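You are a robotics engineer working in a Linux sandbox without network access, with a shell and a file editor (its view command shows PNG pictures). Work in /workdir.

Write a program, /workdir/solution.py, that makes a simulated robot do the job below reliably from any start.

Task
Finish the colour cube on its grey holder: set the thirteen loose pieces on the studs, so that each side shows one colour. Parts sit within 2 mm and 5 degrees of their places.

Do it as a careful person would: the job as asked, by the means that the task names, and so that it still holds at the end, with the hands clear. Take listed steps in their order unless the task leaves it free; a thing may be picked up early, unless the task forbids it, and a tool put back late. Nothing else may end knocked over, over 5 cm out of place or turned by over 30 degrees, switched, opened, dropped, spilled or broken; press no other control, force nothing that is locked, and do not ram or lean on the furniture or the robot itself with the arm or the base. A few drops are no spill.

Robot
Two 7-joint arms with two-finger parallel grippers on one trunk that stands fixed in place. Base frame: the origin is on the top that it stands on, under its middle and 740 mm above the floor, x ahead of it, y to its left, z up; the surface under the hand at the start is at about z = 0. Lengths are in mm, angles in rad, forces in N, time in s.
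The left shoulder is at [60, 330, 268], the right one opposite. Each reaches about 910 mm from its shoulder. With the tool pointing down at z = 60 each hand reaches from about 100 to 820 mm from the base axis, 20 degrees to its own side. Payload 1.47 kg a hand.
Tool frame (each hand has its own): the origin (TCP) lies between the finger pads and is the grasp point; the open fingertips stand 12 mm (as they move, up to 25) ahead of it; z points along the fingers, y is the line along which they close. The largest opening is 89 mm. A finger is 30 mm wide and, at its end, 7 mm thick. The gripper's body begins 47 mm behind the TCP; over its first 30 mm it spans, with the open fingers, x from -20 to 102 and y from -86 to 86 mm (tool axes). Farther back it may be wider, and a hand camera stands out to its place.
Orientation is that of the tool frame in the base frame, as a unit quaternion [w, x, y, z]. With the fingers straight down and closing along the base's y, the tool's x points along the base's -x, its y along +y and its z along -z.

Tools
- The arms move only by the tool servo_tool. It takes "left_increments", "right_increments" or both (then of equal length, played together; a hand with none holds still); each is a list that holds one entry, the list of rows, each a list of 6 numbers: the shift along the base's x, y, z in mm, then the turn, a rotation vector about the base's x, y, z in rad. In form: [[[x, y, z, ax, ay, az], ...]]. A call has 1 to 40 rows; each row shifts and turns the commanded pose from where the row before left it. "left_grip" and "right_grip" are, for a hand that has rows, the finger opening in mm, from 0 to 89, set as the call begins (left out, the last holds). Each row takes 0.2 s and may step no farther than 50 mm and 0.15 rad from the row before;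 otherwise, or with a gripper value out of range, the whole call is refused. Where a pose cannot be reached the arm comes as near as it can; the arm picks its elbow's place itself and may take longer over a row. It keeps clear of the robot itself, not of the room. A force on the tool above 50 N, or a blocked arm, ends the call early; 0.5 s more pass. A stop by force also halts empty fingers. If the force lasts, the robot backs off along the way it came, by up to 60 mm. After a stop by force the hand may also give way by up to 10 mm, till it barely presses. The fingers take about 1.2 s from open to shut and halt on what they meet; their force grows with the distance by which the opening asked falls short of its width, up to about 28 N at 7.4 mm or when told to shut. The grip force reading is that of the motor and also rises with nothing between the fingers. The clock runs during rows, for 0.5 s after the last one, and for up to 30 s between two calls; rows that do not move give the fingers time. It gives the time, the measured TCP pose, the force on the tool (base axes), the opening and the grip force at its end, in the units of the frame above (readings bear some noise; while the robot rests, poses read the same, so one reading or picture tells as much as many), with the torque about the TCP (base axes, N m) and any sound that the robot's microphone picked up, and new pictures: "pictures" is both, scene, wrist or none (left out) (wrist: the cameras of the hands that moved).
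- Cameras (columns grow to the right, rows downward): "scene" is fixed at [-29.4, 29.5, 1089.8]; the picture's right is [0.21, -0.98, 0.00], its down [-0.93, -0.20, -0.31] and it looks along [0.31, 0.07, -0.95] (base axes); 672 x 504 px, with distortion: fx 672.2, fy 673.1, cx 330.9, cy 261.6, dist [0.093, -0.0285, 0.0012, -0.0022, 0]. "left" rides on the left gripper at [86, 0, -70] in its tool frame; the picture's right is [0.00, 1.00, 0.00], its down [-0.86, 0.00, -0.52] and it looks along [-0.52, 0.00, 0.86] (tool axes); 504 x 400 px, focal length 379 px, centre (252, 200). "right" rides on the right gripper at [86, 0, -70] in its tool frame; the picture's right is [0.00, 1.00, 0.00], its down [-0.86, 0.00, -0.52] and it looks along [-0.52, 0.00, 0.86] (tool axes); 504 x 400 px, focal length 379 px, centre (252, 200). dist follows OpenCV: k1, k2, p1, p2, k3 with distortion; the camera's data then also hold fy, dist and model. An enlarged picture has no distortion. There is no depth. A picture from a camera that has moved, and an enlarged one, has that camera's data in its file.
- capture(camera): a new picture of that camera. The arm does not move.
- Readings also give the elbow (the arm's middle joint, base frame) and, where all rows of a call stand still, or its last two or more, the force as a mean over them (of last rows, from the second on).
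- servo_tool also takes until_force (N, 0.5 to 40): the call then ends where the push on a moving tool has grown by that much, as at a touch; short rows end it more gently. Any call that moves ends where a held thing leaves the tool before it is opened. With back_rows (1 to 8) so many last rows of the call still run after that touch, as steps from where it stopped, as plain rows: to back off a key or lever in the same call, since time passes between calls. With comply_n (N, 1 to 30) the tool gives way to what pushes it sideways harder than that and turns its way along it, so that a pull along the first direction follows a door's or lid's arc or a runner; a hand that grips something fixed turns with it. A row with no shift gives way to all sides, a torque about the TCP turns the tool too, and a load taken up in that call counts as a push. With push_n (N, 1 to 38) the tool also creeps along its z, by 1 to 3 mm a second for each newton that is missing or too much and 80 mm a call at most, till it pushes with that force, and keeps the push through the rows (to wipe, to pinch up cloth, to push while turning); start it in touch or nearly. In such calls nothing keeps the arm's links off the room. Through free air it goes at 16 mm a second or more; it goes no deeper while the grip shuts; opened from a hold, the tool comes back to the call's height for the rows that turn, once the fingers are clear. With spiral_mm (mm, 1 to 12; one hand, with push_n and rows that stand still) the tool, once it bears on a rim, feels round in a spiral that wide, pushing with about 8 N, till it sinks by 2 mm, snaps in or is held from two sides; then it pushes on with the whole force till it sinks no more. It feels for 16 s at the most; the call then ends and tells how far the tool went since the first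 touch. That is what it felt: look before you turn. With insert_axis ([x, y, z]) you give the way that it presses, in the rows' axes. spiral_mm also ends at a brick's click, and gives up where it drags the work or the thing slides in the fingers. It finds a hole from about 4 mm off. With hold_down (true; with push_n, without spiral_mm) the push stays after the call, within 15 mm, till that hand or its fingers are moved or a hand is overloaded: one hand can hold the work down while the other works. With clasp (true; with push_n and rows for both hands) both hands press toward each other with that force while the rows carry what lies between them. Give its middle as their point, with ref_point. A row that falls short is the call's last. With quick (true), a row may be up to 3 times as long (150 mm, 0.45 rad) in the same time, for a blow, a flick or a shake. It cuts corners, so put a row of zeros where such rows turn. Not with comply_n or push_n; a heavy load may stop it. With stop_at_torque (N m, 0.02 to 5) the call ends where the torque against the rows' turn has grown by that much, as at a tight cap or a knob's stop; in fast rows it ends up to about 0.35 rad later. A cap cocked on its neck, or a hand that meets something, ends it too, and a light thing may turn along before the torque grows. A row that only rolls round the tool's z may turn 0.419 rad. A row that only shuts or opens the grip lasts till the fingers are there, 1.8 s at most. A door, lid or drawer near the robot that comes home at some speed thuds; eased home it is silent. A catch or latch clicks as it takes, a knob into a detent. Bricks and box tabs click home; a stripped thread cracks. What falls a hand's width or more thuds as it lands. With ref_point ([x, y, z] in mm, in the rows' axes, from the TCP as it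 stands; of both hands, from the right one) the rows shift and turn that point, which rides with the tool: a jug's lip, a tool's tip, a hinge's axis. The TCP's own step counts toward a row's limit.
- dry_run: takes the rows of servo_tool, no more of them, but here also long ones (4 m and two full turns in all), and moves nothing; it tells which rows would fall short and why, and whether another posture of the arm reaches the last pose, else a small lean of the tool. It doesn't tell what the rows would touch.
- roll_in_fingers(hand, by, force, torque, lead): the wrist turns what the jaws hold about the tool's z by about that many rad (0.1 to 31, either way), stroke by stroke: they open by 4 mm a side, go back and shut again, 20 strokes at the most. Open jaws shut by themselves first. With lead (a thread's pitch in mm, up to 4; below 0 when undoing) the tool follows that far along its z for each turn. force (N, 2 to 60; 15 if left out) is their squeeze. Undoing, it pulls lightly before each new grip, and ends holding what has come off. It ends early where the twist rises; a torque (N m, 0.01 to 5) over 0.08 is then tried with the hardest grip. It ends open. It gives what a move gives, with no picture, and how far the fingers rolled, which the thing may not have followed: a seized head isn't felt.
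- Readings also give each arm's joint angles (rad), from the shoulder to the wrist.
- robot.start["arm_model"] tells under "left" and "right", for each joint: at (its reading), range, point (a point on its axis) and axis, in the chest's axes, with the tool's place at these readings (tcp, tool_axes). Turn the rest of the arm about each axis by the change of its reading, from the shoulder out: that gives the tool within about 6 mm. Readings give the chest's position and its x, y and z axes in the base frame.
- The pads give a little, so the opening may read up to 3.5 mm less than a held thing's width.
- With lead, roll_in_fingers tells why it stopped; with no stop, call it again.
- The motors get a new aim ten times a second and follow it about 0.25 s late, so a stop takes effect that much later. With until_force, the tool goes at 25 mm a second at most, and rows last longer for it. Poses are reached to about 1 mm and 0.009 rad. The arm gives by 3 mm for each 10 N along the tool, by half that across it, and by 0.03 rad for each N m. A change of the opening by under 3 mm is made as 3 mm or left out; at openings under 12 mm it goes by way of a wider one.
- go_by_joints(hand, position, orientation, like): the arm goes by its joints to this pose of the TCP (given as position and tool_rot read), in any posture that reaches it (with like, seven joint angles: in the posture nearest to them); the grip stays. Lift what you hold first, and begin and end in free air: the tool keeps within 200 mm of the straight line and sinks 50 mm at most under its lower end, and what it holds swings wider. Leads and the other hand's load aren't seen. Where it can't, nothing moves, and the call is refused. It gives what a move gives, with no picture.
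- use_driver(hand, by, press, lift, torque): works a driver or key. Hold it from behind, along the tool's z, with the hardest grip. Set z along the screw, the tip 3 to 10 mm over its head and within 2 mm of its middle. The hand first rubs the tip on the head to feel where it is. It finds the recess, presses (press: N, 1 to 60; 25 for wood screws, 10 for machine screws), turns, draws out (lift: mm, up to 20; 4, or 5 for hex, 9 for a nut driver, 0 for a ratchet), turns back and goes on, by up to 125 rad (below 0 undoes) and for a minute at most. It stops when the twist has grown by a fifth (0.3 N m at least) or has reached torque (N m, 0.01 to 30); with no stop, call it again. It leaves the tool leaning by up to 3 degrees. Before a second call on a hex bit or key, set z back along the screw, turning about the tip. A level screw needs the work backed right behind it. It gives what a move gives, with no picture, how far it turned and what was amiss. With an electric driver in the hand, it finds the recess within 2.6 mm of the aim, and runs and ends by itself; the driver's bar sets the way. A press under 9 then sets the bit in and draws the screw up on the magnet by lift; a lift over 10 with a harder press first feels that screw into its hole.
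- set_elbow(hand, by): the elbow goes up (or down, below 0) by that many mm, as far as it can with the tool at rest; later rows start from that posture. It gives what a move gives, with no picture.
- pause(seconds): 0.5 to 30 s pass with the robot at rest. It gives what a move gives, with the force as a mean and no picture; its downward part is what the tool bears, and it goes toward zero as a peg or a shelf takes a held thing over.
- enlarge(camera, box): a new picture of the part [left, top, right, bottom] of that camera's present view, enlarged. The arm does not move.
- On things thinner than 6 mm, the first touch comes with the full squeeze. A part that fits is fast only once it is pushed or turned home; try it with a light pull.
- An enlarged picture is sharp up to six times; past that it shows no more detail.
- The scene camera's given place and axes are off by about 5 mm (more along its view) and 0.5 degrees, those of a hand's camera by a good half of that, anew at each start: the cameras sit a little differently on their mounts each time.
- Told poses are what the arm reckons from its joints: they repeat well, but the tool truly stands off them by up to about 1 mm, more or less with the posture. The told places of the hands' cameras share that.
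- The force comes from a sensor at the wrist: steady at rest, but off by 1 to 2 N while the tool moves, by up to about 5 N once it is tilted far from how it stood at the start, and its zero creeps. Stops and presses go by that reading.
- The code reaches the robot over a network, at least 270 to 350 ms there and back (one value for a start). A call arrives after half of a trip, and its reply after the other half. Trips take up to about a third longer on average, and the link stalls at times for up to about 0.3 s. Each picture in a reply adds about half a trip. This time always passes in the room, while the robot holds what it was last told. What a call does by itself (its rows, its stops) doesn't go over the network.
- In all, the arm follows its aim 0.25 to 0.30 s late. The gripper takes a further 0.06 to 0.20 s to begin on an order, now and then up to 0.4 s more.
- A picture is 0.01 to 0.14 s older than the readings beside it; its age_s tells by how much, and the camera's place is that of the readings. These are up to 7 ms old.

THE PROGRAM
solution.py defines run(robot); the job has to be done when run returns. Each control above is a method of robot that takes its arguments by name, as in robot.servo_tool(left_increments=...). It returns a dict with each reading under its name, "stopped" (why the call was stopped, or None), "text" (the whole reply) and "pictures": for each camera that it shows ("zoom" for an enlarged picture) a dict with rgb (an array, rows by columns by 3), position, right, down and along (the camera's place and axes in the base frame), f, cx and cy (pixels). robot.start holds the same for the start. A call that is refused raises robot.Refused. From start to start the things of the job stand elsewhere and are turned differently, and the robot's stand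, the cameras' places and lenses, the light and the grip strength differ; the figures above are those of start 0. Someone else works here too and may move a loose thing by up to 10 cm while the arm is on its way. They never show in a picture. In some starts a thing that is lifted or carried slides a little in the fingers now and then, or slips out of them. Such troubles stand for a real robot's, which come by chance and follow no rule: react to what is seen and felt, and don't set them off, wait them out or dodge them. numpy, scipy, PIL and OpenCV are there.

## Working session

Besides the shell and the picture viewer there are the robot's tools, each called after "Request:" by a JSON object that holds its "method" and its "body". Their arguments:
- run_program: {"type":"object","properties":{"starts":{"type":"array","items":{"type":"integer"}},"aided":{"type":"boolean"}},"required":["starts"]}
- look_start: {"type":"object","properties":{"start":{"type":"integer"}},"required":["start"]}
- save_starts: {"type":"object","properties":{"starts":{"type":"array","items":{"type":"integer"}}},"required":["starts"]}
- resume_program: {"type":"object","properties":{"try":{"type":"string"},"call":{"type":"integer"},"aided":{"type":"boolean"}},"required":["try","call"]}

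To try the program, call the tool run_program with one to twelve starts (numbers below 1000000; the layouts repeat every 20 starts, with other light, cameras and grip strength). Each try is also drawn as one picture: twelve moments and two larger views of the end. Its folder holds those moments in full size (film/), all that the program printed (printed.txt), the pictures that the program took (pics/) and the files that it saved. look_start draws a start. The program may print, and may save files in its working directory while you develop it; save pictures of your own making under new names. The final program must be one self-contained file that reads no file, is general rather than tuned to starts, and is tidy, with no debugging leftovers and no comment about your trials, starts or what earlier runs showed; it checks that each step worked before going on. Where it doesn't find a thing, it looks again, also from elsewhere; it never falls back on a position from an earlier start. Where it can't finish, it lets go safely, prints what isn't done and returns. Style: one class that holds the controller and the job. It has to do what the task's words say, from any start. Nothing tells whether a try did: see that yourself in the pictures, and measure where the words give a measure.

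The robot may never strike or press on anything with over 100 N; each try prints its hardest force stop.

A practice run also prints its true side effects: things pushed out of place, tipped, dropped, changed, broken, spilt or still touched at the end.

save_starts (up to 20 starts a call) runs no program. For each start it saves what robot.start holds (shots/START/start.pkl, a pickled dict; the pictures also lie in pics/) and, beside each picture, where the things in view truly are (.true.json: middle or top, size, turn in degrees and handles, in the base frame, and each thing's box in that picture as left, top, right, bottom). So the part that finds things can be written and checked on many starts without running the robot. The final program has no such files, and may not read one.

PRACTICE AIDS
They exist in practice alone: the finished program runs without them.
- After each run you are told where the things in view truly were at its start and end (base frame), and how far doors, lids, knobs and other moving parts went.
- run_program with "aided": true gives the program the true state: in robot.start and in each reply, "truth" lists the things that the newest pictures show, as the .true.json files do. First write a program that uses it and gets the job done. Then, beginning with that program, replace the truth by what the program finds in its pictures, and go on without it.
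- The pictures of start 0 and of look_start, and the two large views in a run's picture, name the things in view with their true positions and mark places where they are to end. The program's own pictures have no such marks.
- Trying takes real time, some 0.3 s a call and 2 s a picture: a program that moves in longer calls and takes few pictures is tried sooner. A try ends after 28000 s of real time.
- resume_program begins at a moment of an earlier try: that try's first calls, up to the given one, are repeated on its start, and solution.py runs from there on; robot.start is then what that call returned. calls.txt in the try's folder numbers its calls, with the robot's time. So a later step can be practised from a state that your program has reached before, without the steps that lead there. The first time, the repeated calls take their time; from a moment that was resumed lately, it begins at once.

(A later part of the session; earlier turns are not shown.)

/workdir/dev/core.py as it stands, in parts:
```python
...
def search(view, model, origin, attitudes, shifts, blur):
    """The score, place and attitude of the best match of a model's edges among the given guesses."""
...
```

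Request:
{"method": "run_program", "body": {"starts": [41,21,61,29,49,69,31,51,20,40,46,37], "aided": true}}

```text
start 41: the program ran to its end; ended at 773 s after 453 calls; force stops 0; side effects: none; picture: runs/019_start41/film.png
truly, at the start (base frame, mm): studded piece middle [330.0, -11.0, 17.0], turned 61.0 degrees; studded piece middle [175.0, -422.0, 17.0], turned 75.0 degrees; studded piece middle [249.0, 88.0, 17.0], turned -123.0 degrees; plain piece middle [202.0, -199.0, 12.0], turned 145.0 degrees; edge piece middle [252.0, -36.0, 12.0], turned 75.0 degrees; edge piece middle [428.0, 18.0, 12.0], turned -134.0 degrees; edge piece middle [346.0, -466.0, 12.0], turned -174.0 degrees; edge piece middle [476.0, -132.0, 12.0], turned 59.0 degrees; corner piece middle [349.0, -259.0, 12.0], turned -40.0 degrees; corner piece middle [306.0, 136.0, 12.0], turned 169.0 degrees; corner piece middle [282.0, -180.0, 12.0], turned 5.0 degrees; corner piece middle [191.0, -291.0, 12.0], turned -159.0 degrees; tennis ball middle [532.0, 159.0, 33.0], turned 108.0 degrees; cube leaflet middle [633.0, -110.0, 133.0], turned -90.0 degrees
truly, at the end (base frame, mm): studded piece middle [364.0, -85.0, 59.0], turned -90.0 degrees; studded piece middle [364.0, -135.0, 59.0], turned -90.0 degrees; studded piece middle [314.0, -135.0, 59.0], turned -90.0 degrees; studded piece middle [314.0, -85.0, 59.0], turned -90.0 degrees; plain piece middle [339.0, -110.0, 80.0], turned -180.0 degrees; edge piece middle [364.0, -110.0, 80.0], turned -90.0 degrees; edge piece middle [314.0, -110.0, 80.0], turned -90.0 degrees; edge piece middle [339.0, -85.0, 80.0], turned -91.0 degrees; edge piece middle [339.0, -135.0, 80.0], turned -90.0 degrees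; corner piece middle [364.0, -85.0, 80.0], turned -90.0 degrees; corner piece middle [364.0, -135.0, 80.0], turned -90.0 degrees; corner piece middle [314.0, -135.0, 80.0], turned -90.0 degrees; corner piece middle [314.0, -85.0, 80.0], turned -90.0 degrees; tennis ball middle [532.0, 159.0, 33.0], turned 108.0 degrees; cube leaflet middle [633.0, -110.0, 133.0], turned -90.0 degrees
The cube is finished.
[156 247] pick ((-1, -1, 1), 'right', 2, (-0.55, -0.55)) [ 186.2 -426.3   37. ] True [ 0.  0. 29.] 0
[186 301] pick ((-1, 1, 1), 'right', 1, None) [247.4  90.9  42.1] False [ 0.  0. 30.] 0
[223 368] pick ((0, 0, 2), 'right', 1, (-0.55, -0.55)) [ 212.9 -210.2   37. ] True [ 0.  0. 29.] 0
[279 461] inhand (-1, 0, 2) 0 (array([ 0.7, -0.2,  2.7]), -0.4) 1.0 edge [  4.7   0.  -32.5] yaw -90.0 tilt 1
[300 502] inhand (0, 1, 2) 1 (array([ 1.7, -0.2,  2.2]), -0.1) 0.98 edge [  0.8  -2.9 -32. ] yaw -90.0 tilt 0
[378 637] pick ((-1, -1, 2), 'right', 2, (0, 0)) [ 282.5 -184.1   34.1] True [-4.  0. 22.] 0
[413 701] pick ((-1, 1, 2), 'right', 1, (-0.55, -0.55)) [ 203.3 -285.7   36.7] True [ 0.  0. 29.] 0
[453 773] END open [] pics 125 real 714

start 21: the program ran to its end; ended at 881 s after 490 calls; force stops 0; side effects: none; picture: runs/019_start21/film.png
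truly, at the start (base frame, mm): studded piece middle [330.0, -11.0, 17.0], turned 61.0 degrees; studded piece middle [175.0, -422.0, 17.0], turned 75.0 degrees; studded piece middle [249.0, 88.0, 17.0], turned -123.0 degrees; plain piece middle [202.0, -199.0, 12.0], turned 145.0 degrees; edge piece middle [252.0, -36.0, 12.0], turned 75.0 degrees; edge piece middle [428.0, 18.0, 12.0], turned -134.0 degrees; edge piece middle [346.0, -466.0, 12.0], turned -174.0 degrees; edge piece middle [476.0, -132.0, 12.0], turned 59.0 degrees; corner piece middle [349.0, -259.0, 12.0], turned -40.0 degrees; corner piece middle [306.0, 136.0, 12.0], turned 169.0 degrees; corner piece middle [282.0, -180.0, 12.0], turned 5.0 degrees; corner piece middle [191.0, -291.0, 12.0], turned -159.0 degrees; tennis ball middle [532.0, 159.0, 33.0], turned 108.0 degrees; cube leaflet middle [633.0, -110.0, 133.0], turned -90.0 degrees
truly, at the end (base frame, mm): studded piece middle [364.0, -85.0, 59.0], turned -89.0 degrees; studded piece middle [364.0, -135.0, 59.0], turned -90.0 degrees; studded piece middle [314.0, -135.0, 59.0], turned -90.0 degrees; studded piece middle [314.0, -85.0, 59.0], turned -90.0 degrees; plain piece middle [339.0, -110.0, 80.0], turned -180.0 degrees; edge piece middle [364.0, -110.0, 80.0], turned -90.0 degrees; edge piece middle [314.0, -110.0, 80.0], turned -90.0 degrees; edge piece middle [339.0, -85.0, 80.0], turned -89.0 degrees; edge piece middle [339.0, -135.0, 80.0], turned -90.0 degrees; corner piece middle [364.0, -85.0, 80.0], turned -90.0 degrees; corner piece middle [364.0, -134.0, 80.0], turned -90.0 degrees; corner piece middle [314.0, -135.0, 80.0], turned -90.0 degrees; corner piece middle [315.0, -85.0, 80.0], turned -90.0 degrees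; tennis ball middle [532.0, 159.0, 33.0], turned 108.0 degrees; cube leaflet middle [633.0, -110.0, 133.0], turned -90.0 degrees
The cube is finished.
[165 284] pick ((-1, -1, 1), 'right', 2, (-0.55, -0.55)) [ 188.9 -424.9   36.8] True [ 0.  0. 29.] 0
[200 347] inhand (-1, 1, 1) 1 (array([ 0. , -0.1,  3.3]), -0.1) 1.0 stud [  0.1  -0.3 -30.1] yaw -90.0 tilt 0
[220 382] pick ((0, 0, 2), 'right', 1, (-0.55, -0.55)) [ 214.1 -210.    36.9] True [ 0.  0. 29.] 0
[290 508] pick ((0, 1, 2), 'right', 1, None) [ 351.8 -466.5   42.1] False [-4.  0. 30.] 0
[387 686] pick ((-1, -1, 2), 'right', 2, (0, 0)) [ 283.6 -184.1   34.1] True [-4.  0. 22.] 0
[422 751] pick ((-1, 1, 2), 'right', 1, (-0.55, -0.55)) [ 204.  -285.    36.8] True [ 0.  0. 29.] 0
[436 776] STOP ['move', 'travel', 'place'] [338.8, -207.7, 135.6] stopped in row 9 (right hand): the held thing left the tool; the comma
[465 831] inhand (-1, 1, 2) 0 (array([ 0.8, -0.1,  2.7]), -0.1) 1.0 corn [  0.8  -0.7 -32.9] yaw -90.0 tilt 0
[490 881] END open [] pics 144 real 825

start 61: the program ran to its end; ended at 794 s after 452 calls; force stops 0; side effects: none; picture: runs/019_start61/film.png
truly, at the start (base frame, mm): studded piece middle [340.0, 265.0, 17.0], turned 178.0 degrees; studded piece middle [330.0, -11.0, 17.0], turned 61.0 degrees; studded piece middle [175.0, -422.0, 17.0], turned 75.0 degrees; studded piece middle [249.0, 88.0, 17.0], turned -123.0 degrees; plain piece middle [202.0, -199.0, 12.0], turned 145.0 degrees; edge piece middle [252.0, -36.0, 12.0], turned 75.0 degrees; edge piece middle [428.0, 18.0, 12.0], turned -134.0 degrees; edge piece middle [346.0, -466.0, 12.0], turned -174.0 degrees; edge piece middle [476.0, -132.0, 12.0], turned 59.0 degrees; corner piece middle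 [349.0, -259.0, 12.0], turned -40.0 degrees; corner piece middle [306.0, 136.0, 12.0], turned 169.0 degrees; corner piece middle [282.0, -180.0, 12.0], turned 5.0 degrees; corner piece middle [191.0, -291.0, 12.0], turned -159.0 degrees; cube leaflet middle [633.0, -110.0, 133.0], turned -90.0 degrees; tennis ball middle [532.0, 159.0, 33.0], turned 108.0 degrees
truly, at the end (base frame, mm): studded piece middle [364.0, -85.0, 59.0], turned -90.0 degrees; studded piece middle [364.0, -135.0, 59.0], turned -89.0 degrees; studded piece middle [314.0, -135.0, 59.0], turned -89.0 degrees; studded piece middle [314.0, -85.0, 59.0], turned -90.0 degrees; plain piece middle [339.0, -110.0, 80.0], turned 90.0 degrees; edge piece middle [364.0, -110.0, 80.0], turned -90.0 degrees; edge piece middle [314.0, -110.0, 80.0], turned -89.0 degrees; edge piece middle [339.0, -85.0, 80.0], turned -90.0 degrees; edge piece middle [339.0, -135.0, 80.0], turned -90.0 degrees; corner piece middle [364.0, -85.0, 80.0], turned -90.0 degrees; corner piece middle [364.0, -135.0, 80.0], turned -89.0 degrees; corner piece middle [314.0, -135.0, 80.0], turned -89.0 degrees; corner piece middle [314.0, -85.0, 80.0], turned -90.0 degrees; tennis ball middle [532.0, 159.0, 33.0], turned 108.0 degrees; cube leaflet middle [633.0, -110.0, 133.0], turned -90.0 degrees
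The cube is finished.
[167 282] pick ((-1, -1, 1), 'right', 2, (-0.55, -0.55)) [ 188.7 -423.8   36.9] True [ 0.  0. 29.] 0
[222 380] pick ((0, 0, 2), 'right', 2, (-0.35, -0.35)) [ 208.4 -191.3   39.5] True [ 0.  0. 29.] 0
[297 514] inhand (0, 1, 2) 1 (array([ 1.7, -0.1,  2.6]), -0.4) 0.98 edge [ -0.6  -2.1 -32.2] yaw -89.0 tilt 0
[377 654] pick ((-1, -1, 2), 'right', 2, (0, 0)) [ 280.9 -185.8   34.4] True [-4.  0. 22.] 0
[412 720] pick ((-1, 1, 2), 'right', 1, (-0.55, -0.55)) [ 203.6 -288.    37.1] True [ 0.  0. 29.] 0
[452 793] END open [] pics 128 real 761

start 29: the program ran to its end; ended at 919 s after 509 calls; force stops 0; side effects: none; picture: runs/019_start29/film.png
truly, at the start (base frame, mm): studded piece middle [359.0, 45.0, 17.0], turned 36.0 degrees; studded piece middle [194.0, -336.0, 17.0], turned -57.0 degrees; studded piece middle [417.0, -154.0, 17.0], turned 158.0 degrees; studded piece middle [86.0, -163.0, 17.0], turned -118.0 degrees; plain piece middle [364.0, -298.0, 12.0], turned 111.0 degrees; edge piece middle [268.0, 130.0, 12.0], turned 119.0 degrees; edge piece middle [431.0, 23.0, 12.0], turned 62.0 degrees; edge piece middle [302.0, -292.0, 12.0], turned 149.0 degrees; edge piece middle [149.0, -88.0, 12.0], turned -12.0 degrees; corner piece middle [388.0, -98.0, 12.0], turned -140.0 degrees; corner piece middle [78.0, -68.0, 12.0], turned -56.0 degrees; corner piece middle [188.0, -242.0, 12.0], turned 47.0 degrees; corner piece middle [329.0, -208.0, 12.0], turned -124.0 degrees; cube leaflet middle [583.0, -155.0, 133.0], turned -91.0 degrees; tennis ball middle [514.0, 151.0, 33.0], turned 118.0 degrees
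truly, at the end (base frame, mm): studded piece middle [314.0, -85.0, 59.0], turned -90.0 degrees; studded piece middle [314.0, -135.0, 59.0], turned -91.0 degrees; studded piece middle [264.0, -135.0, 59.0], turned -90.0 degrees; studded piece middle [264.0, -85.0, 59.0], turned -90.0 degrees; plain piece middle [289.0, -110.0, 80.0], turned -90.0 degrees; edge piece middle [314.0, -110.0, 80.0], turned -90.0 degrees; edge piece middle [264.0, -110.0, 80.0], turned -90.0 degrees; edge piece middle [289.0, -85.0, 80.0], turned -90.0 degrees; edge piece middle [289.0, -135.0, 80.0], turned -90.0 degrees; corner piece middle [314.0, -85.0, 80.0], turned -90.0 degrees; corner piece middle [314.0, -134.0, 80.0], turned -91.0 degrees; corner piece middle [264.0, -135.0, 80.0], turned -91.0 degrees; corner piece middle [264.0, -85.0, 80.0], turned -90.0 degrees; cube leaflet middle [583.0, -155.0, 133.0], turned -91.0 degrees; tennis ball middle [514.0, 151.0, 33.0], turned 118.0 degrees
The cube is finished.
[133 232] pick ((1, -1, 1), 'right', 3, (-0.55, -0.55)) [ 200.  -346.4   37.2] False [ 0.  0. 29.] 0
[150 264] pick ((1, -1, 1), 'right', 3, (-0.55, -0.55)) [ 137.2 -420.    36.8] True [ 0.  0. 29.] 0
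[152 267] STOP ['move', 'travel', 'set_down'] [371.2, -382.5, 57.8] stopped in row 11 (right hand): the held thing left the tool; the comm
[152 267] set_down [ 371.2 -382.5   57.8] False
[170 300] pick ((1, -1, 1), 'right', 4, (0, 1.08)) [ 436.9 -402.2   34.3] True [-4.  0. 22.] -0.3
[230 413] pick ((-1, 1, 1), 'right', 1, (-0.55, -0.55)) [  90.7 -150.5   37.1] True [ 0.  0. 29.] 0
[318 578] inhand (-1, 0, 2) 0 (array([0. , 0.1, 2.8]), -0.3) 0.96 edge [  3.7   0.8 -33.7] yaw -89.0 tilt 0
[360 652] inhand (0, -1, 2) 1 (array([0.1, 0.1, 3.1]), -0.4) 1.0 edge [  0.8   3.2 -33.3] yaw -90.0 tilt 1
[424 758] STOP ['move', 'travel', 'place'] [236.4, -168.5, 136.0] stopped in row 15 (left hand): the held thing left the tool; the comma
[448 805] pick ((-1, -1, 2), 'right', 2, (0, 0)) [ 221.2 -180.2   34.3] True [-4.  0. 22.] 0.3
[509 919] END open [] pics 152 real 851

start 49: the program ran to its end; ended at 761 s after 433 calls; force stops 0; side effects: none; picture: runs/019_start49/film.png
truly, at the start (base frame, mm): studded piece middle [359.0, 45.0, 17.0], turned 36.0 degrees; studded piece middle [194.0, -336.0, 17.0], turned -57.0 degrees; studded piece middle [417.0, -154.0, 17.0], turned 158.0 degrees; studded piece middle [86.0, -163.0, 17.0], turned -118.0 degrees; plain piece middle [364.0, -298.0, 12.0], turned 111.0 degrees; edge piece middle [268.0, 130.0, 12.0], turned 119.0 degrees; edge piece middle [431.0, 23.0, 12.0], turned 62.0 degrees; edge piece middle [302.0, -292.0, 12.0], turned 149.0 degrees; edge piece middle [149.0, -88.0, 12.0], turned -12.0 degrees; corner piece middle [388.0, -98.0, 12.0], turned -140.0 degrees; corner piece middle [78.0, -68.0, 12.0], turned -56.0 degrees; corner piece middle [188.0, -242.0, 12.0], turned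 47.0 degrees; corner piece middle [329.0, -208.0, 12.0], turned -124.0 degrees; tennis ball middle [514.0, 151.0, 33.0], turned 118.0 degrees; cube leaflet middle [583.0, -155.0, 133.0], turned -91.0 degrees
truly, at the end (base frame, mm): studded piece middle [314.0, -85.0, 59.0], turned -90.0 degrees; studded piece middle [314.0, -135.0, 59.0], turned -90.0 degrees; studded piece middle [264.0, -135.0, 59.0], turned -90.0 degrees; studded piece middle [264.0, -85.0, 59.0], turned -90.0 degrees; plain piece middle [289.0, -110.0, 80.0], turned -90.0 degrees; edge piece middle [314.0, -110.0, 80.0], turned -90.0 degrees; edge piece middle [264.0, -110.0, 80.0], turned -90.0 degrees; edge piece middle [289.0, -85.0, 80.0], turned -90.0 degrees; edge piece middle [289.0, -135.0, 80.0], turned -90.0 degrees; corner piece middle [314.0, -85.0, 80.0], turned -90.0 degrees; corner piece middle [314.0, -135.0, 80.0], turned -90.0 degrees; corner piece middle [264.0, -135.0, 80.0], turned -89.0 degrees; corner piece middle [264.0, -85.0, 80.0], turned -90.0 degrees; cube leaflet middle [583.0, -155.0, 133.0], turned -91.0 degrees; tennis ball middle [514.0, 151.0, 33.0], turned 118.0 degrees
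The cube is finished.
[139 245] pick ((1, -1, 1), 'right', 3, (-0.55, -0.55)) [ 200.3 -348.9   37.1] True [ 0.  0. 29.] 0
[194 349] pick ((-1, 1, 1), 'right', 1, (-0.55, -0.55)) [  93.  -149.2   37.1] True [ 0.  0. 29.] 0
[433 760] END open [] pics 123 real 729

start 69: the program ran to its end; ended at 805 s after 460 calls; force stops 0; side effects: none; picture: runs/019_start69/film.png
truly, at the start (base frame, mm): studded piece middle [359.0, 45.0, 17.0], turned 36.0 degrees; studded piece middle [194.0, -336.0, 17.0], turned -57.0 degrees; studded piece middle [417.0, -154.0, 17.0], turned 158.0 degrees; studded piece middle [86.0, -163.0, 17.0], turned -118.0 degrees; plain piece middle [364.0, -298.0, 12.0], turned 111.0 degrees; edge piece middle [268.0, 130.0, 12.0], turned 119.0 degrees; edge piece middle [431.0, 23.0, 12.0], turned 62.0 degrees; edge piece middle [302.0, -292.0, 12.0], turned 149.0 degrees; edge piece middle [149.0, -88.0, 12.0], turned -12.0 degrees; corner piece middle [388.0, -98.0, 12.0], turned -140.0 degrees; corner piece middle [78.0, -68.0, 12.0], turned -56.0 degrees; corner piece middle [188.0, -242.0, 12.0], turned 47.0 degrees; corner piece middle [329.0, -208.0, 12.0], turned -124.0 degrees; tennis ball middle [514.0, 151.0, 33.0], turned 118.0 degrees; cube leaflet middle [583.0, -155.0, 133.0], turned -91.0 degrees
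truly, at the end (base frame, mm): studded piece middle [314.0, -85.0, 59.0], turned -91.0 degrees; studded piece middle [314.0, -135.0, 59.0], turned -90.0 degrees; studded piece middle [264.0, -135.0, 59.0], turned -88.0 degrees; studded piece middle [264.0, -85.0, 59.0], turned -90.0 degrees; plain piece middle [289.0, -110.0, 80.0], turned -90.0 degrees; edge piece middle [314.0, -110.0, 80.0], turned -90.0 degrees; edge piece middle [264.0, -110.0, 80.0], turned -90.0 degrees; edge piece middle [289.0, -85.0, 80.0], turned -90.0 degrees; edge piece middle [289.0, -135.0, 80.0], turned -90.0 degrees; corner piece middle [314.0, -85.0, 80.0], turned -90.0 degrees; corner piece middle [315.0, -135.0, 80.0], turned -90.0 degrees; corner piece middle [264.0, -135.0, 80.0], turned -88.0 degrees; corner piece middle [264.0, -85.0, 80.0], turned -89.0 degrees; cube leaflet middle [583.0, -155.0, 133.0], turned -91.0 degrees; tennis ball middle [514.0, 151.0, 33.0], turned 118.0 degrees
The cube is finished.
[144 240] pick ((1, -1, 1), 'right', 3, (-0.55, -0.55)) [ 200.7 -349.4   37. ] True [ 0.  0. 29.] 0
[196 332] pick (None, 'right', 1, (-0.55, -0.55)) [  92.5 -150.4   36.9] False [ 0.  0. 29.] 0
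[205 352] pick ((-1, 1, 1), 'right', 1, (-0.55, -0.55)) [  93.3 -149.6   37. ] True [ 0.  0. 29.] 0
[214 368] pick ((-1, 1, 1), 'right', 1, None) [ 356.  -402.9   42.6] False [ 0.  0. 30.] 0
[398 692] pick ((-1, -1, 2), 'right', 2, (-0.55, -0.55)) [ 200.3 -252.8   36.9] True [ 0.  0. 29.] 0
[460 804] END open [] pics 138 real 790

start 31: the program ran to its end; ended at 846 s after 511 calls; force stops 0; side effects: none; picture: runs/019_start31/film.png
truly, at the start (base frame, mm): studded piece middle [350.0, 322.0, 17.0], turned -142.0 degrees; studded piece middle [387.0, -133.0, 17.0], turned -8.0 degrees; studded piece middle [347.0, -228.0, 17.0], turned -82.0 degrees; studded piece middle [160.0, 31.0, 17.0], turned -90.0 degrees; plain piece middle [310.0, -327.0, 12.0], turned -166.0 degrees; edge piece middle [163.0, 80.0, 12.0], turned -116.0 degrees; edge piece middle [218.0, -304.0, 12.0], turned 41.0 degrees; edge piece middle [377.0, -82.0, 12.0], turned -85.0 degrees; edge piece middle [276.0, -193.0, 12.0], turned -106.0 degrees; corner piece middle [226.0, 76.0, 12.0], turned -124.0 degrees; corner piece middle [56.0, 180.0, 12.0], turned 147.0 degrees; corner piece middle [354.0, 44.0, 12.0], turned 124.0 degrees; corner piece middle [355.0, -182.0, 12.0], turned -18.0 degrees; tennis ball middle [432.0, 244.0, 33.0], turned 92.0 degrees; cube leaflet middle [533.0, -60.0, 133.0], turned -90.0 degrees
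truly, at the end (base frame, mm): studded piece middle [264.0, -35.0, 59.0], turned -89.0 degrees; studded piece middle [264.0, -85.0, 59.0], turned -90.0 degrees; studded piece middle [214.0, -85.0, 59.0], turned -90.0 degrees; studded piece middle [214.0, -35.0, 59.0], turned -89.0 degrees; plain piece middle [239.0, -60.0, 80.0], turned 0.0 degrees; edge piece middle [264.0, -60.0, 80.0], turned -90.0 degrees; edge piece middle [214.0, -60.0, 80.0], turned -89.0 degrees; edge piece middle [239.0, -35.0, 80.0], turned -90.0 degrees; edge piece middle [239.0, -85.0, 80.0], turned -91.0 degrees; corner piece middle [264.0, -35.0, 80.0], turned -89.0 degrees; corner piece middle [264.0, -85.0, 80.0], turned -91.0 degrees; corner piece middle [214.0, -85.0, 80.0], turned -90.0 degrees; corner piece middle [214.0, -35.0, 80.0], turned -89.0 degrees; tennis ball middle [432.0, 244.0, 33.0], turned 92.0 degrees; cube leaflet middle [533.0, -60.0, 133.0], turned -90.0 degrees
The cube is finished.
[134 223] pick ((1, 1, 1), 'left', 0, None) [350.4 323.5  42.4] False [ 0.  0. 30.] 0
[275 473] pick (None, 'right', 3, (-0.55, -0.55)) [ 230.3 -294.8   36.8] True [ 0.  0. 29.] 0
[420 678] pick ((1, -1, 2), 'left', 3, (0.7, 0.7)) [ 64.7 174.   31.5] True [-4.  0. 22.] 0
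[511 846] END open [] pics 158 real 844

start 51: the program ran to its end; ended at 781 s after 480 calls; force stops 0; side effects: none; picture: runs/019_start51/film.png
truly, at the start (base frame, mm): studded piece middle [350.0, 322.0, 17.0], turned -142.0 degrees; studded piece middle [387.0, -133.0, 17.0], turned -8.0 degrees; studded piece middle [347.0, -228.0, 17.0], turned -82.0 degrees; studded piece middle [160.0, 31.0, 17.0], turned -90.0 degrees; plain piece middle [310.0, -327.0, 12.0], turned -166.0 degrees; edge piece middle [163.0, 80.0, 12.0], turned -116.0 degrees; edge piece middle [218.0, -304.0, 12.0], turned 41.0 degrees; edge piece middle [377.0, -82.0, 12.0], turned -85.0 degrees; edge piece middle [276.0, -193.0, 12.0], turned -106.0 degrees; corner piece middle [226.0, 76.0, 12.0], turned -124.0 degrees; corner piece middle [56.0, 180.0, 12.0], turned 147.0 degrees; corner piece middle [354.0, 44.0, 12.0], turned 124.0 degrees; corner piece middle [355.0, -182.0, 12.0], turned -18.0 degrees; tennis ball middle [432.0, 244.0, 33.0], turned 92.0 degrees; cube leaflet middle [533.0, -60.0, 133.0], turned -90.0 degrees
truly, at the end (base frame, mm): studded piece middle [264.0, -35.0, 59.0], turned -90.0 degrees; studded piece middle [264.0, -85.0, 59.0], turned -89.0 degrees; studded piece middle [214.0, -85.0, 59.0], turned -90.0 degrees; studded piece middle [214.0, -35.0, 59.0], turned -90.0 degrees; plain piece middle [239.0, -60.0, 80.0], turned 0.0 degrees; edge piece middle [264.0, -60.0, 80.0], turned -90.0 degrees; edge piece middle [214.0, -60.0, 80.0], turned -90.0 degrees; edge piece middle [239.0, -35.0, 80.0], turned -89.0 degrees; edge piece middle [239.0, -85.0, 80.0], turned -90.0 degrees; corner piece middle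 [264.0, -35.0, 80.0], turned -90.0 degrees; corner piece middle [264.0, -85.0, 80.0], turned -89.0 degrees; corner piece middle [214.0, -85.0, 80.0], turned -90.0 degrees; corner piece middle [214.0, -35.0, 80.0], turned -92.0 degrees; tennis ball middle [432.0, 244.0, 33.0], turned 92.0 degrees; cube leaflet middle [533.0, -60.0, 133.0], turned -90.0 degrees
The cube is finished.
[392 618] pick ((1, -1, 2), 'left', 3, (0.7, 0.7)) [ 63.8 173.1  31.5] True [-4.  0. 22.] 0
[480 781] END open [] pics 141 real 752

start 20: the program ran to its end; ended at 696 s after 390 calls; force stops 0; side effects: none; picture: runs/019_start20/film.png
truly, at the start (base frame, mm): studded piece middle [311.0, -48.0, 17.0], turned -98.0 degrees; studded piece middle [191.0, 179.0, 17.0], turned -126.0 degrees; studded piece middle [395.0, -47.0, 17.0], turned -90.0 degrees; studded piece middle [199.0, 258.0, 17.0], turned -97.0 degrees; plain piece middle [158.0, -17.0, 12.0], turned 147.0 degrees; edge piece middle [314.0, 409.0, 12.0], turned 108.0 degrees; edge piece middle [367.0, 215.0, 12.0], turned -174.0 degrees; edge piece middle [445.0, 94.0, 12.0], turned 74.0 degrees; edge piece middle [279.0, 484.0, 12.0], turned 1.0 degrees; corner piece middle [333.0, -193.0, 12.0], turned -88.0 degrees; corner piece middle [206.0, 37.0, 12.0], turned 26.0 degrees; corner piece middle [523.0, -196.0, 12.0], turned -1.0 degrees; corner piece middle [463.0, -14.0, 12.0], turned 169.0 degrees; cube leaflet middle [633.0, 90.0, 133.0], turned -90.0 degrees; tennis ball middle [513.0, 383.0, 33.0], turned 62.0 degrees
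truly, at the end (base frame, mm): studded piece middle [364.0, 115.0, 59.0], turned -90.0 degrees; studded piece middle [364.0, 65.0, 59.0], turned -90.0 degrees; studded piece middle [314.0, 65.0, 59.0], turned -90.0 degrees; studded piece middle [314.0, 115.0, 59.0], turned -89.0 degrees; plain piece middle [339.0, 90.0, 80.0], turned -90.0 degrees; edge piece middle [364.0, 90.0, 80.0], turned -89.0 degrees; edge piece middle [314.0, 90.0, 80.0], turned -90.0 degrees; edge piece middle [339.0, 115.0, 80.0], turned -88.0 degrees; edge piece middle [339.0, 65.0, 80.0], turned -90.0 degrees; corner piece middle [364.0, 115.0, 80.0], turned -89.0 degrees; corner piece middle [364.0, 65.0, 80.0], turned -90.0 degrees; corner piece middle [314.0, 65.0, 80.0], turned -90.0 degrees; corner piece middle [314.0, 115.0, 80.0], turned -88.0 degrees; tennis ball middle [513.0, 383.0, 33.0], turned 62.0 degrees; fan motor middle [419.0, -490.0, 11.0], turned -90.0 degrees; fan shell middle [297.0, -510.0, 11.0], turned -87.0 degrees
The cube is finished.
[390 696] END open [] pics 116 real 661

start 40: the program ran to its end; ended at 711 s after 390 calls; force stops 0; side effects: none; picture: runs/019_start40/film.png
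truly, at the start (base frame, mm): studded piece middle [311.0, -48.0, 17.0], turned -98.0 degrees; studded piece middle [191.0, 179.0, 17.0], turned -126.0 degrees; studded piece middle [395.0, -47.0, 17.0], turned -90.0 degrees; studded piece middle [199.0, 258.0, 17.0], turned -97.0 degrees; plain piece middle [158.0, -17.0, 12.0], turned 147.0 degrees; edge piece middle [314.0, 409.0, 12.0], turned 108.0 degrees; edge piece middle [367.0, 215.0, 12.0], turned -174.0 degrees; edge piece middle [445.0, 94.0, 12.0], turned 74.0 degrees; edge piece middle [279.0, 484.0, 12.0], turned 1.0 degrees; corner piece middle [333.0, -193.0, 12.0], turned -88.0 degrees; corner piece middle [206.0, 37.0, 12.0], turned 26.0 degrees; corner piece middle [523.0, -196.0, 12.0], turned -1.0 degrees; corner piece middle [463.0, -14.0, 12.0], turned 169.0 degrees; cube leaflet middle [633.0, 90.0, 133.0], turned -90.0 degrees; tennis ball middle [513.0, 383.0, 33.0], turned 62.0 degrees
truly, at the end (base frame, mm): studded piece middle [364.0, 115.0, 59.0], turned -89.0 degrees; studded piece middle [364.0, 65.0, 59.0], turned -90.0 degrees; studded piece middle [314.0, 65.0, 59.0], turned -90.0 degrees; studded piece middle [314.0, 115.0, 59.0], turned -90.0 degrees; plain piece middle [339.0, 90.0, 80.0], turned -90.0 degrees; edge piece middle [364.0, 90.0, 80.0], turned -90.0 degrees; edge piece middle [314.0, 90.0, 80.0], turned -90.0 degrees; edge piece middle [339.0, 115.0, 80.0], turned -90.0 degrees; edge piece middle [339.0, 65.0, 80.0], turned -91.0 degrees; corner piece middle [364.0, 115.0, 80.0], turned -90.0 degrees; corner piece middle [364.0, 65.0, 80.0], turned -91.0 degrees; corner piece middle [315.0, 65.0, 80.0], turned -90.0 degrees; corner piece middle [314.0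, 115.0, 80.0], turned -90.0 degrees; tennis ball middle [513.0, 383.0, 33.0], turned 62.0 degrees; fan motor middle [419.0, -490.0, 11.0], turned -90.0 degrees; fan shell middle [297.0, -510.0, 11.0], turned -87.0 degrees
The cube is finished.
[390 711] END open [] pics 117 real 686

start 46: the program ran to its end; ended at 707 s after 404 calls; force stops 0; side effects: none; picture: runs/019_start46/film.png
truly, at the start (base frame, mm): studded piece middle [483.0, 397.0, 17.0], turned -161.0 degrees; studded piece middle [391.0, -275.0, 17.0], turned 106.0 degrees; studded piece middle [488.0, -84.0, 17.0], turned 50.0 degrees; studded piece middle [446.0, 222.0, 17.0], turned 179.0 degrees; plain piece middle [391.0, -124.0, 12.0], turned 161.0 degrees; edge piece middle [393.0, 221.0, 12.0], turned 25.0 degrees; edge piece middle [343.0, -53.0, 12.0], turned -90.0 degrees; edge piece middle [312.0, 226.0, 12.0], turned -84.0 degrees; edge piece middle [403.0, 284.0, 12.0], turned -50.0 degrees; corner piece middle [391.0, -13.0, 12.0], turned 49.0 degrees; corner piece middle [489.0, 321.0, 12.0], turned -50.0 degrees; corner piece middle [255.0, -145.0, 12.0], turned 109.0 degrees; corner piece middle [325.0, -104.0, 12.0], turned -132.0 degrees; tennis ball middle [575.0, 383.0, 33.0], turned 102.0 degrees; cube leaflet middle [633.0, 90.0, 133.0], turned -90.0 degrees
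truly, at the end (base frame, mm): studded piece middle [364.0, 115.0, 59.0], turned -91.0 degrees; studded piece middle [364.0, 65.0, 59.0], turned -90.0 degrees; studded piece middle [314.0, 65.0, 59.0], turned -90.0 degrees; studded piece middle [314.0, 115.0, 59.0], turned -90.0 degrees; plain piece middle [339.0, 90.0, 80.0], turned -90.0 degrees; edge piece middle [364.0, 90.0, 80.0], turned -90.0 degrees; edge piece middle [314.0, 90.0, 80.0], turned -90.0 degrees; edge piece middle [339.0, 115.0, 80.0], turned -90.0 degrees; edge piece middle [339.0, 65.0, 80.0], turned -90.0 degrees; corner piece middle [364.0, 115.0, 80.0], turned -91.0 degrees; corner piece middle [364.0, 65.0, 80.0], turned -90.0 degrees; corner piece middle [314.0, 65.0, 80.0], turned -90.0 degrees; corner piece middle [314.0, 115.0, 80.0], turned -90.0 degrees; fan motor middle [419.0, -490.0, 11.0], turned -90.0 degrees; tennis ball middle [575.0, 383.0, 33.0], turned 102.0 degrees; fan shell middle [297.0, -510.0, 11.0], turned -87.0 degrees
The cube is finished.
[404 707] END open [] pics 129 real 665

start 37: the program ran to its end; ended at 811 s after 449 calls; force stops 0; side effects: none; picture: runs/019_start37/film.png
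truly, at the start (base frame, mm): studded piece middle [421.0, 113.0, 17.0], turned 88.0 degrees; studded piece middle [366.0, -350.0, 17.0], turned -49.0 degrees; studded piece middle [402.0, -165.0, 17.0], turned 124.0 degrees; studded piece middle [141.0, -81.0, 17.0], turned -178.0 degrees; plain piece middle [248.0, -61.0, 12.0], turned -86.0 degrees; edge piece middle [300.0, 237.0, 12.0], turned -179.0 degrees; edge piece middle [367.0, -286.0, 12.0], turned 16.0 degrees; edge piece middle [270.0, -218.0, 12.0], turned 116.0 degrees; edge piece middle [227.0, 201.0, 12.0], turned 98.0 degrees; corner piece middle [217.0, -362.0, 12.0], turned 60.0 degrees; corner piece middle [292.0, 83.0, 12.0], turned 31.0 degrees; corner piece middle [158.0, -231.0, 12.0], turned 28.0 degrees; corner piece middle [454.0, 213.0, 12.0], turned 22.0 degrees; cube leaflet middle [621.0, -44.0, 133.0], turned -87.0 degrees; tennis ball middle [546.0, 284.0, 33.0], turned 64.0 degrees
truly, at the end (base frame, mm): studded piece middle [364.0, -35.0, 59.0], turned -89.0 degrees; studded piece middle [364.0, -85.0, 59.0], turned -91.0 degrees; studded piece middle [314.0, -85.0, 59.0], turned -90.0 degrees; studded piece middle [314.0, -35.0, 59.0], turned -90.0 degrees; plain piece middle [339.0, -60.0, 80.0], turned 90.0 degrees; edge piece middle [364.0, -60.0, 80.0], turned -90.0 degrees; edge piece middle [314.0, -60.0, 80.0], turned -90.0 degrees; edge piece middle [339.0, -35.0, 80.0], turned -90.0 degrees; edge piece middle [339.0, -85.0, 80.0], turned -90.0 degrees; corner piece middle [364.0, -35.0, 80.0], turned -89.0 degrees; corner piece middle [364.0, -85.0, 80.0], turned -90.0 degrees; corner piece middle [314.0, -85.0, 80.0], turned -89.0 degrees; corner piece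 middle [314.0, -35.0, 80.0], turned -90.0 degrees; tennis ball middle [546.0, 284.0, 33.0], turned 64.0 degrees
The cube is finished.
[165 301] pick ((-1, 1, 1), 'right', 1, None) [141.8 -83.2  42.5] False [ 0.  0. 30.] 0
[321 581] pick ((1, 1, 2), 'right', 2, (-0.55, -0.55)) [ 231.2 -371.8   37.1] True [ 0.  0. 29.] 0
[387 695] pick ((-1, -1, 2), 'right', 3, (-0.55, -0.55)) [ 170.7 -222.4   37. ] True [ 0.  0. 29.] 0
[449 811] END open [] pics 124 real 748
```

```bash
cd /workdir; grep -c "passed its limit\|leant\|blocked" runs/019*/trace.txt runs/018*/trace.txt | awk -F: '$2>0'; for f in runs/019*/trace.txt; do echo -n "$f "; grep -c "fit calibrate" $f; done; python3 - <<'E'
import re,glob,numpy as np
for f in sorted(glob.glob('runs/01[89]*/trace.txt')):
    big=[]
    for l in open(f):
        m=re.search(r' F \[([^\]]*)\]',l)
        if m:
            F=np.array(eval(m.group(1)))
            if np.linalg.norm(F)>7: big.append(l.strip()[:130])
    if big: print(f); print('\n'.join(big[:6]))
E
```

```text
runs/019_start20/trace.txt 12
runs/019_start21/trace.txt 12
runs/019_start29/trace.txt 12
runs/019_start31/trace.txt 12
runs/019_start37/trace.txt 12
runs/019_start40/trace.txt 12
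runs/019_start41/trace.txt 12
runs/019_start46/trace.txt 12
runs/019_start49/trace.txt 12
runs/019_start51/trace.txt 12
runs/019_start61/trace.txt 12
runs/019_start69/trace.txt 12
```

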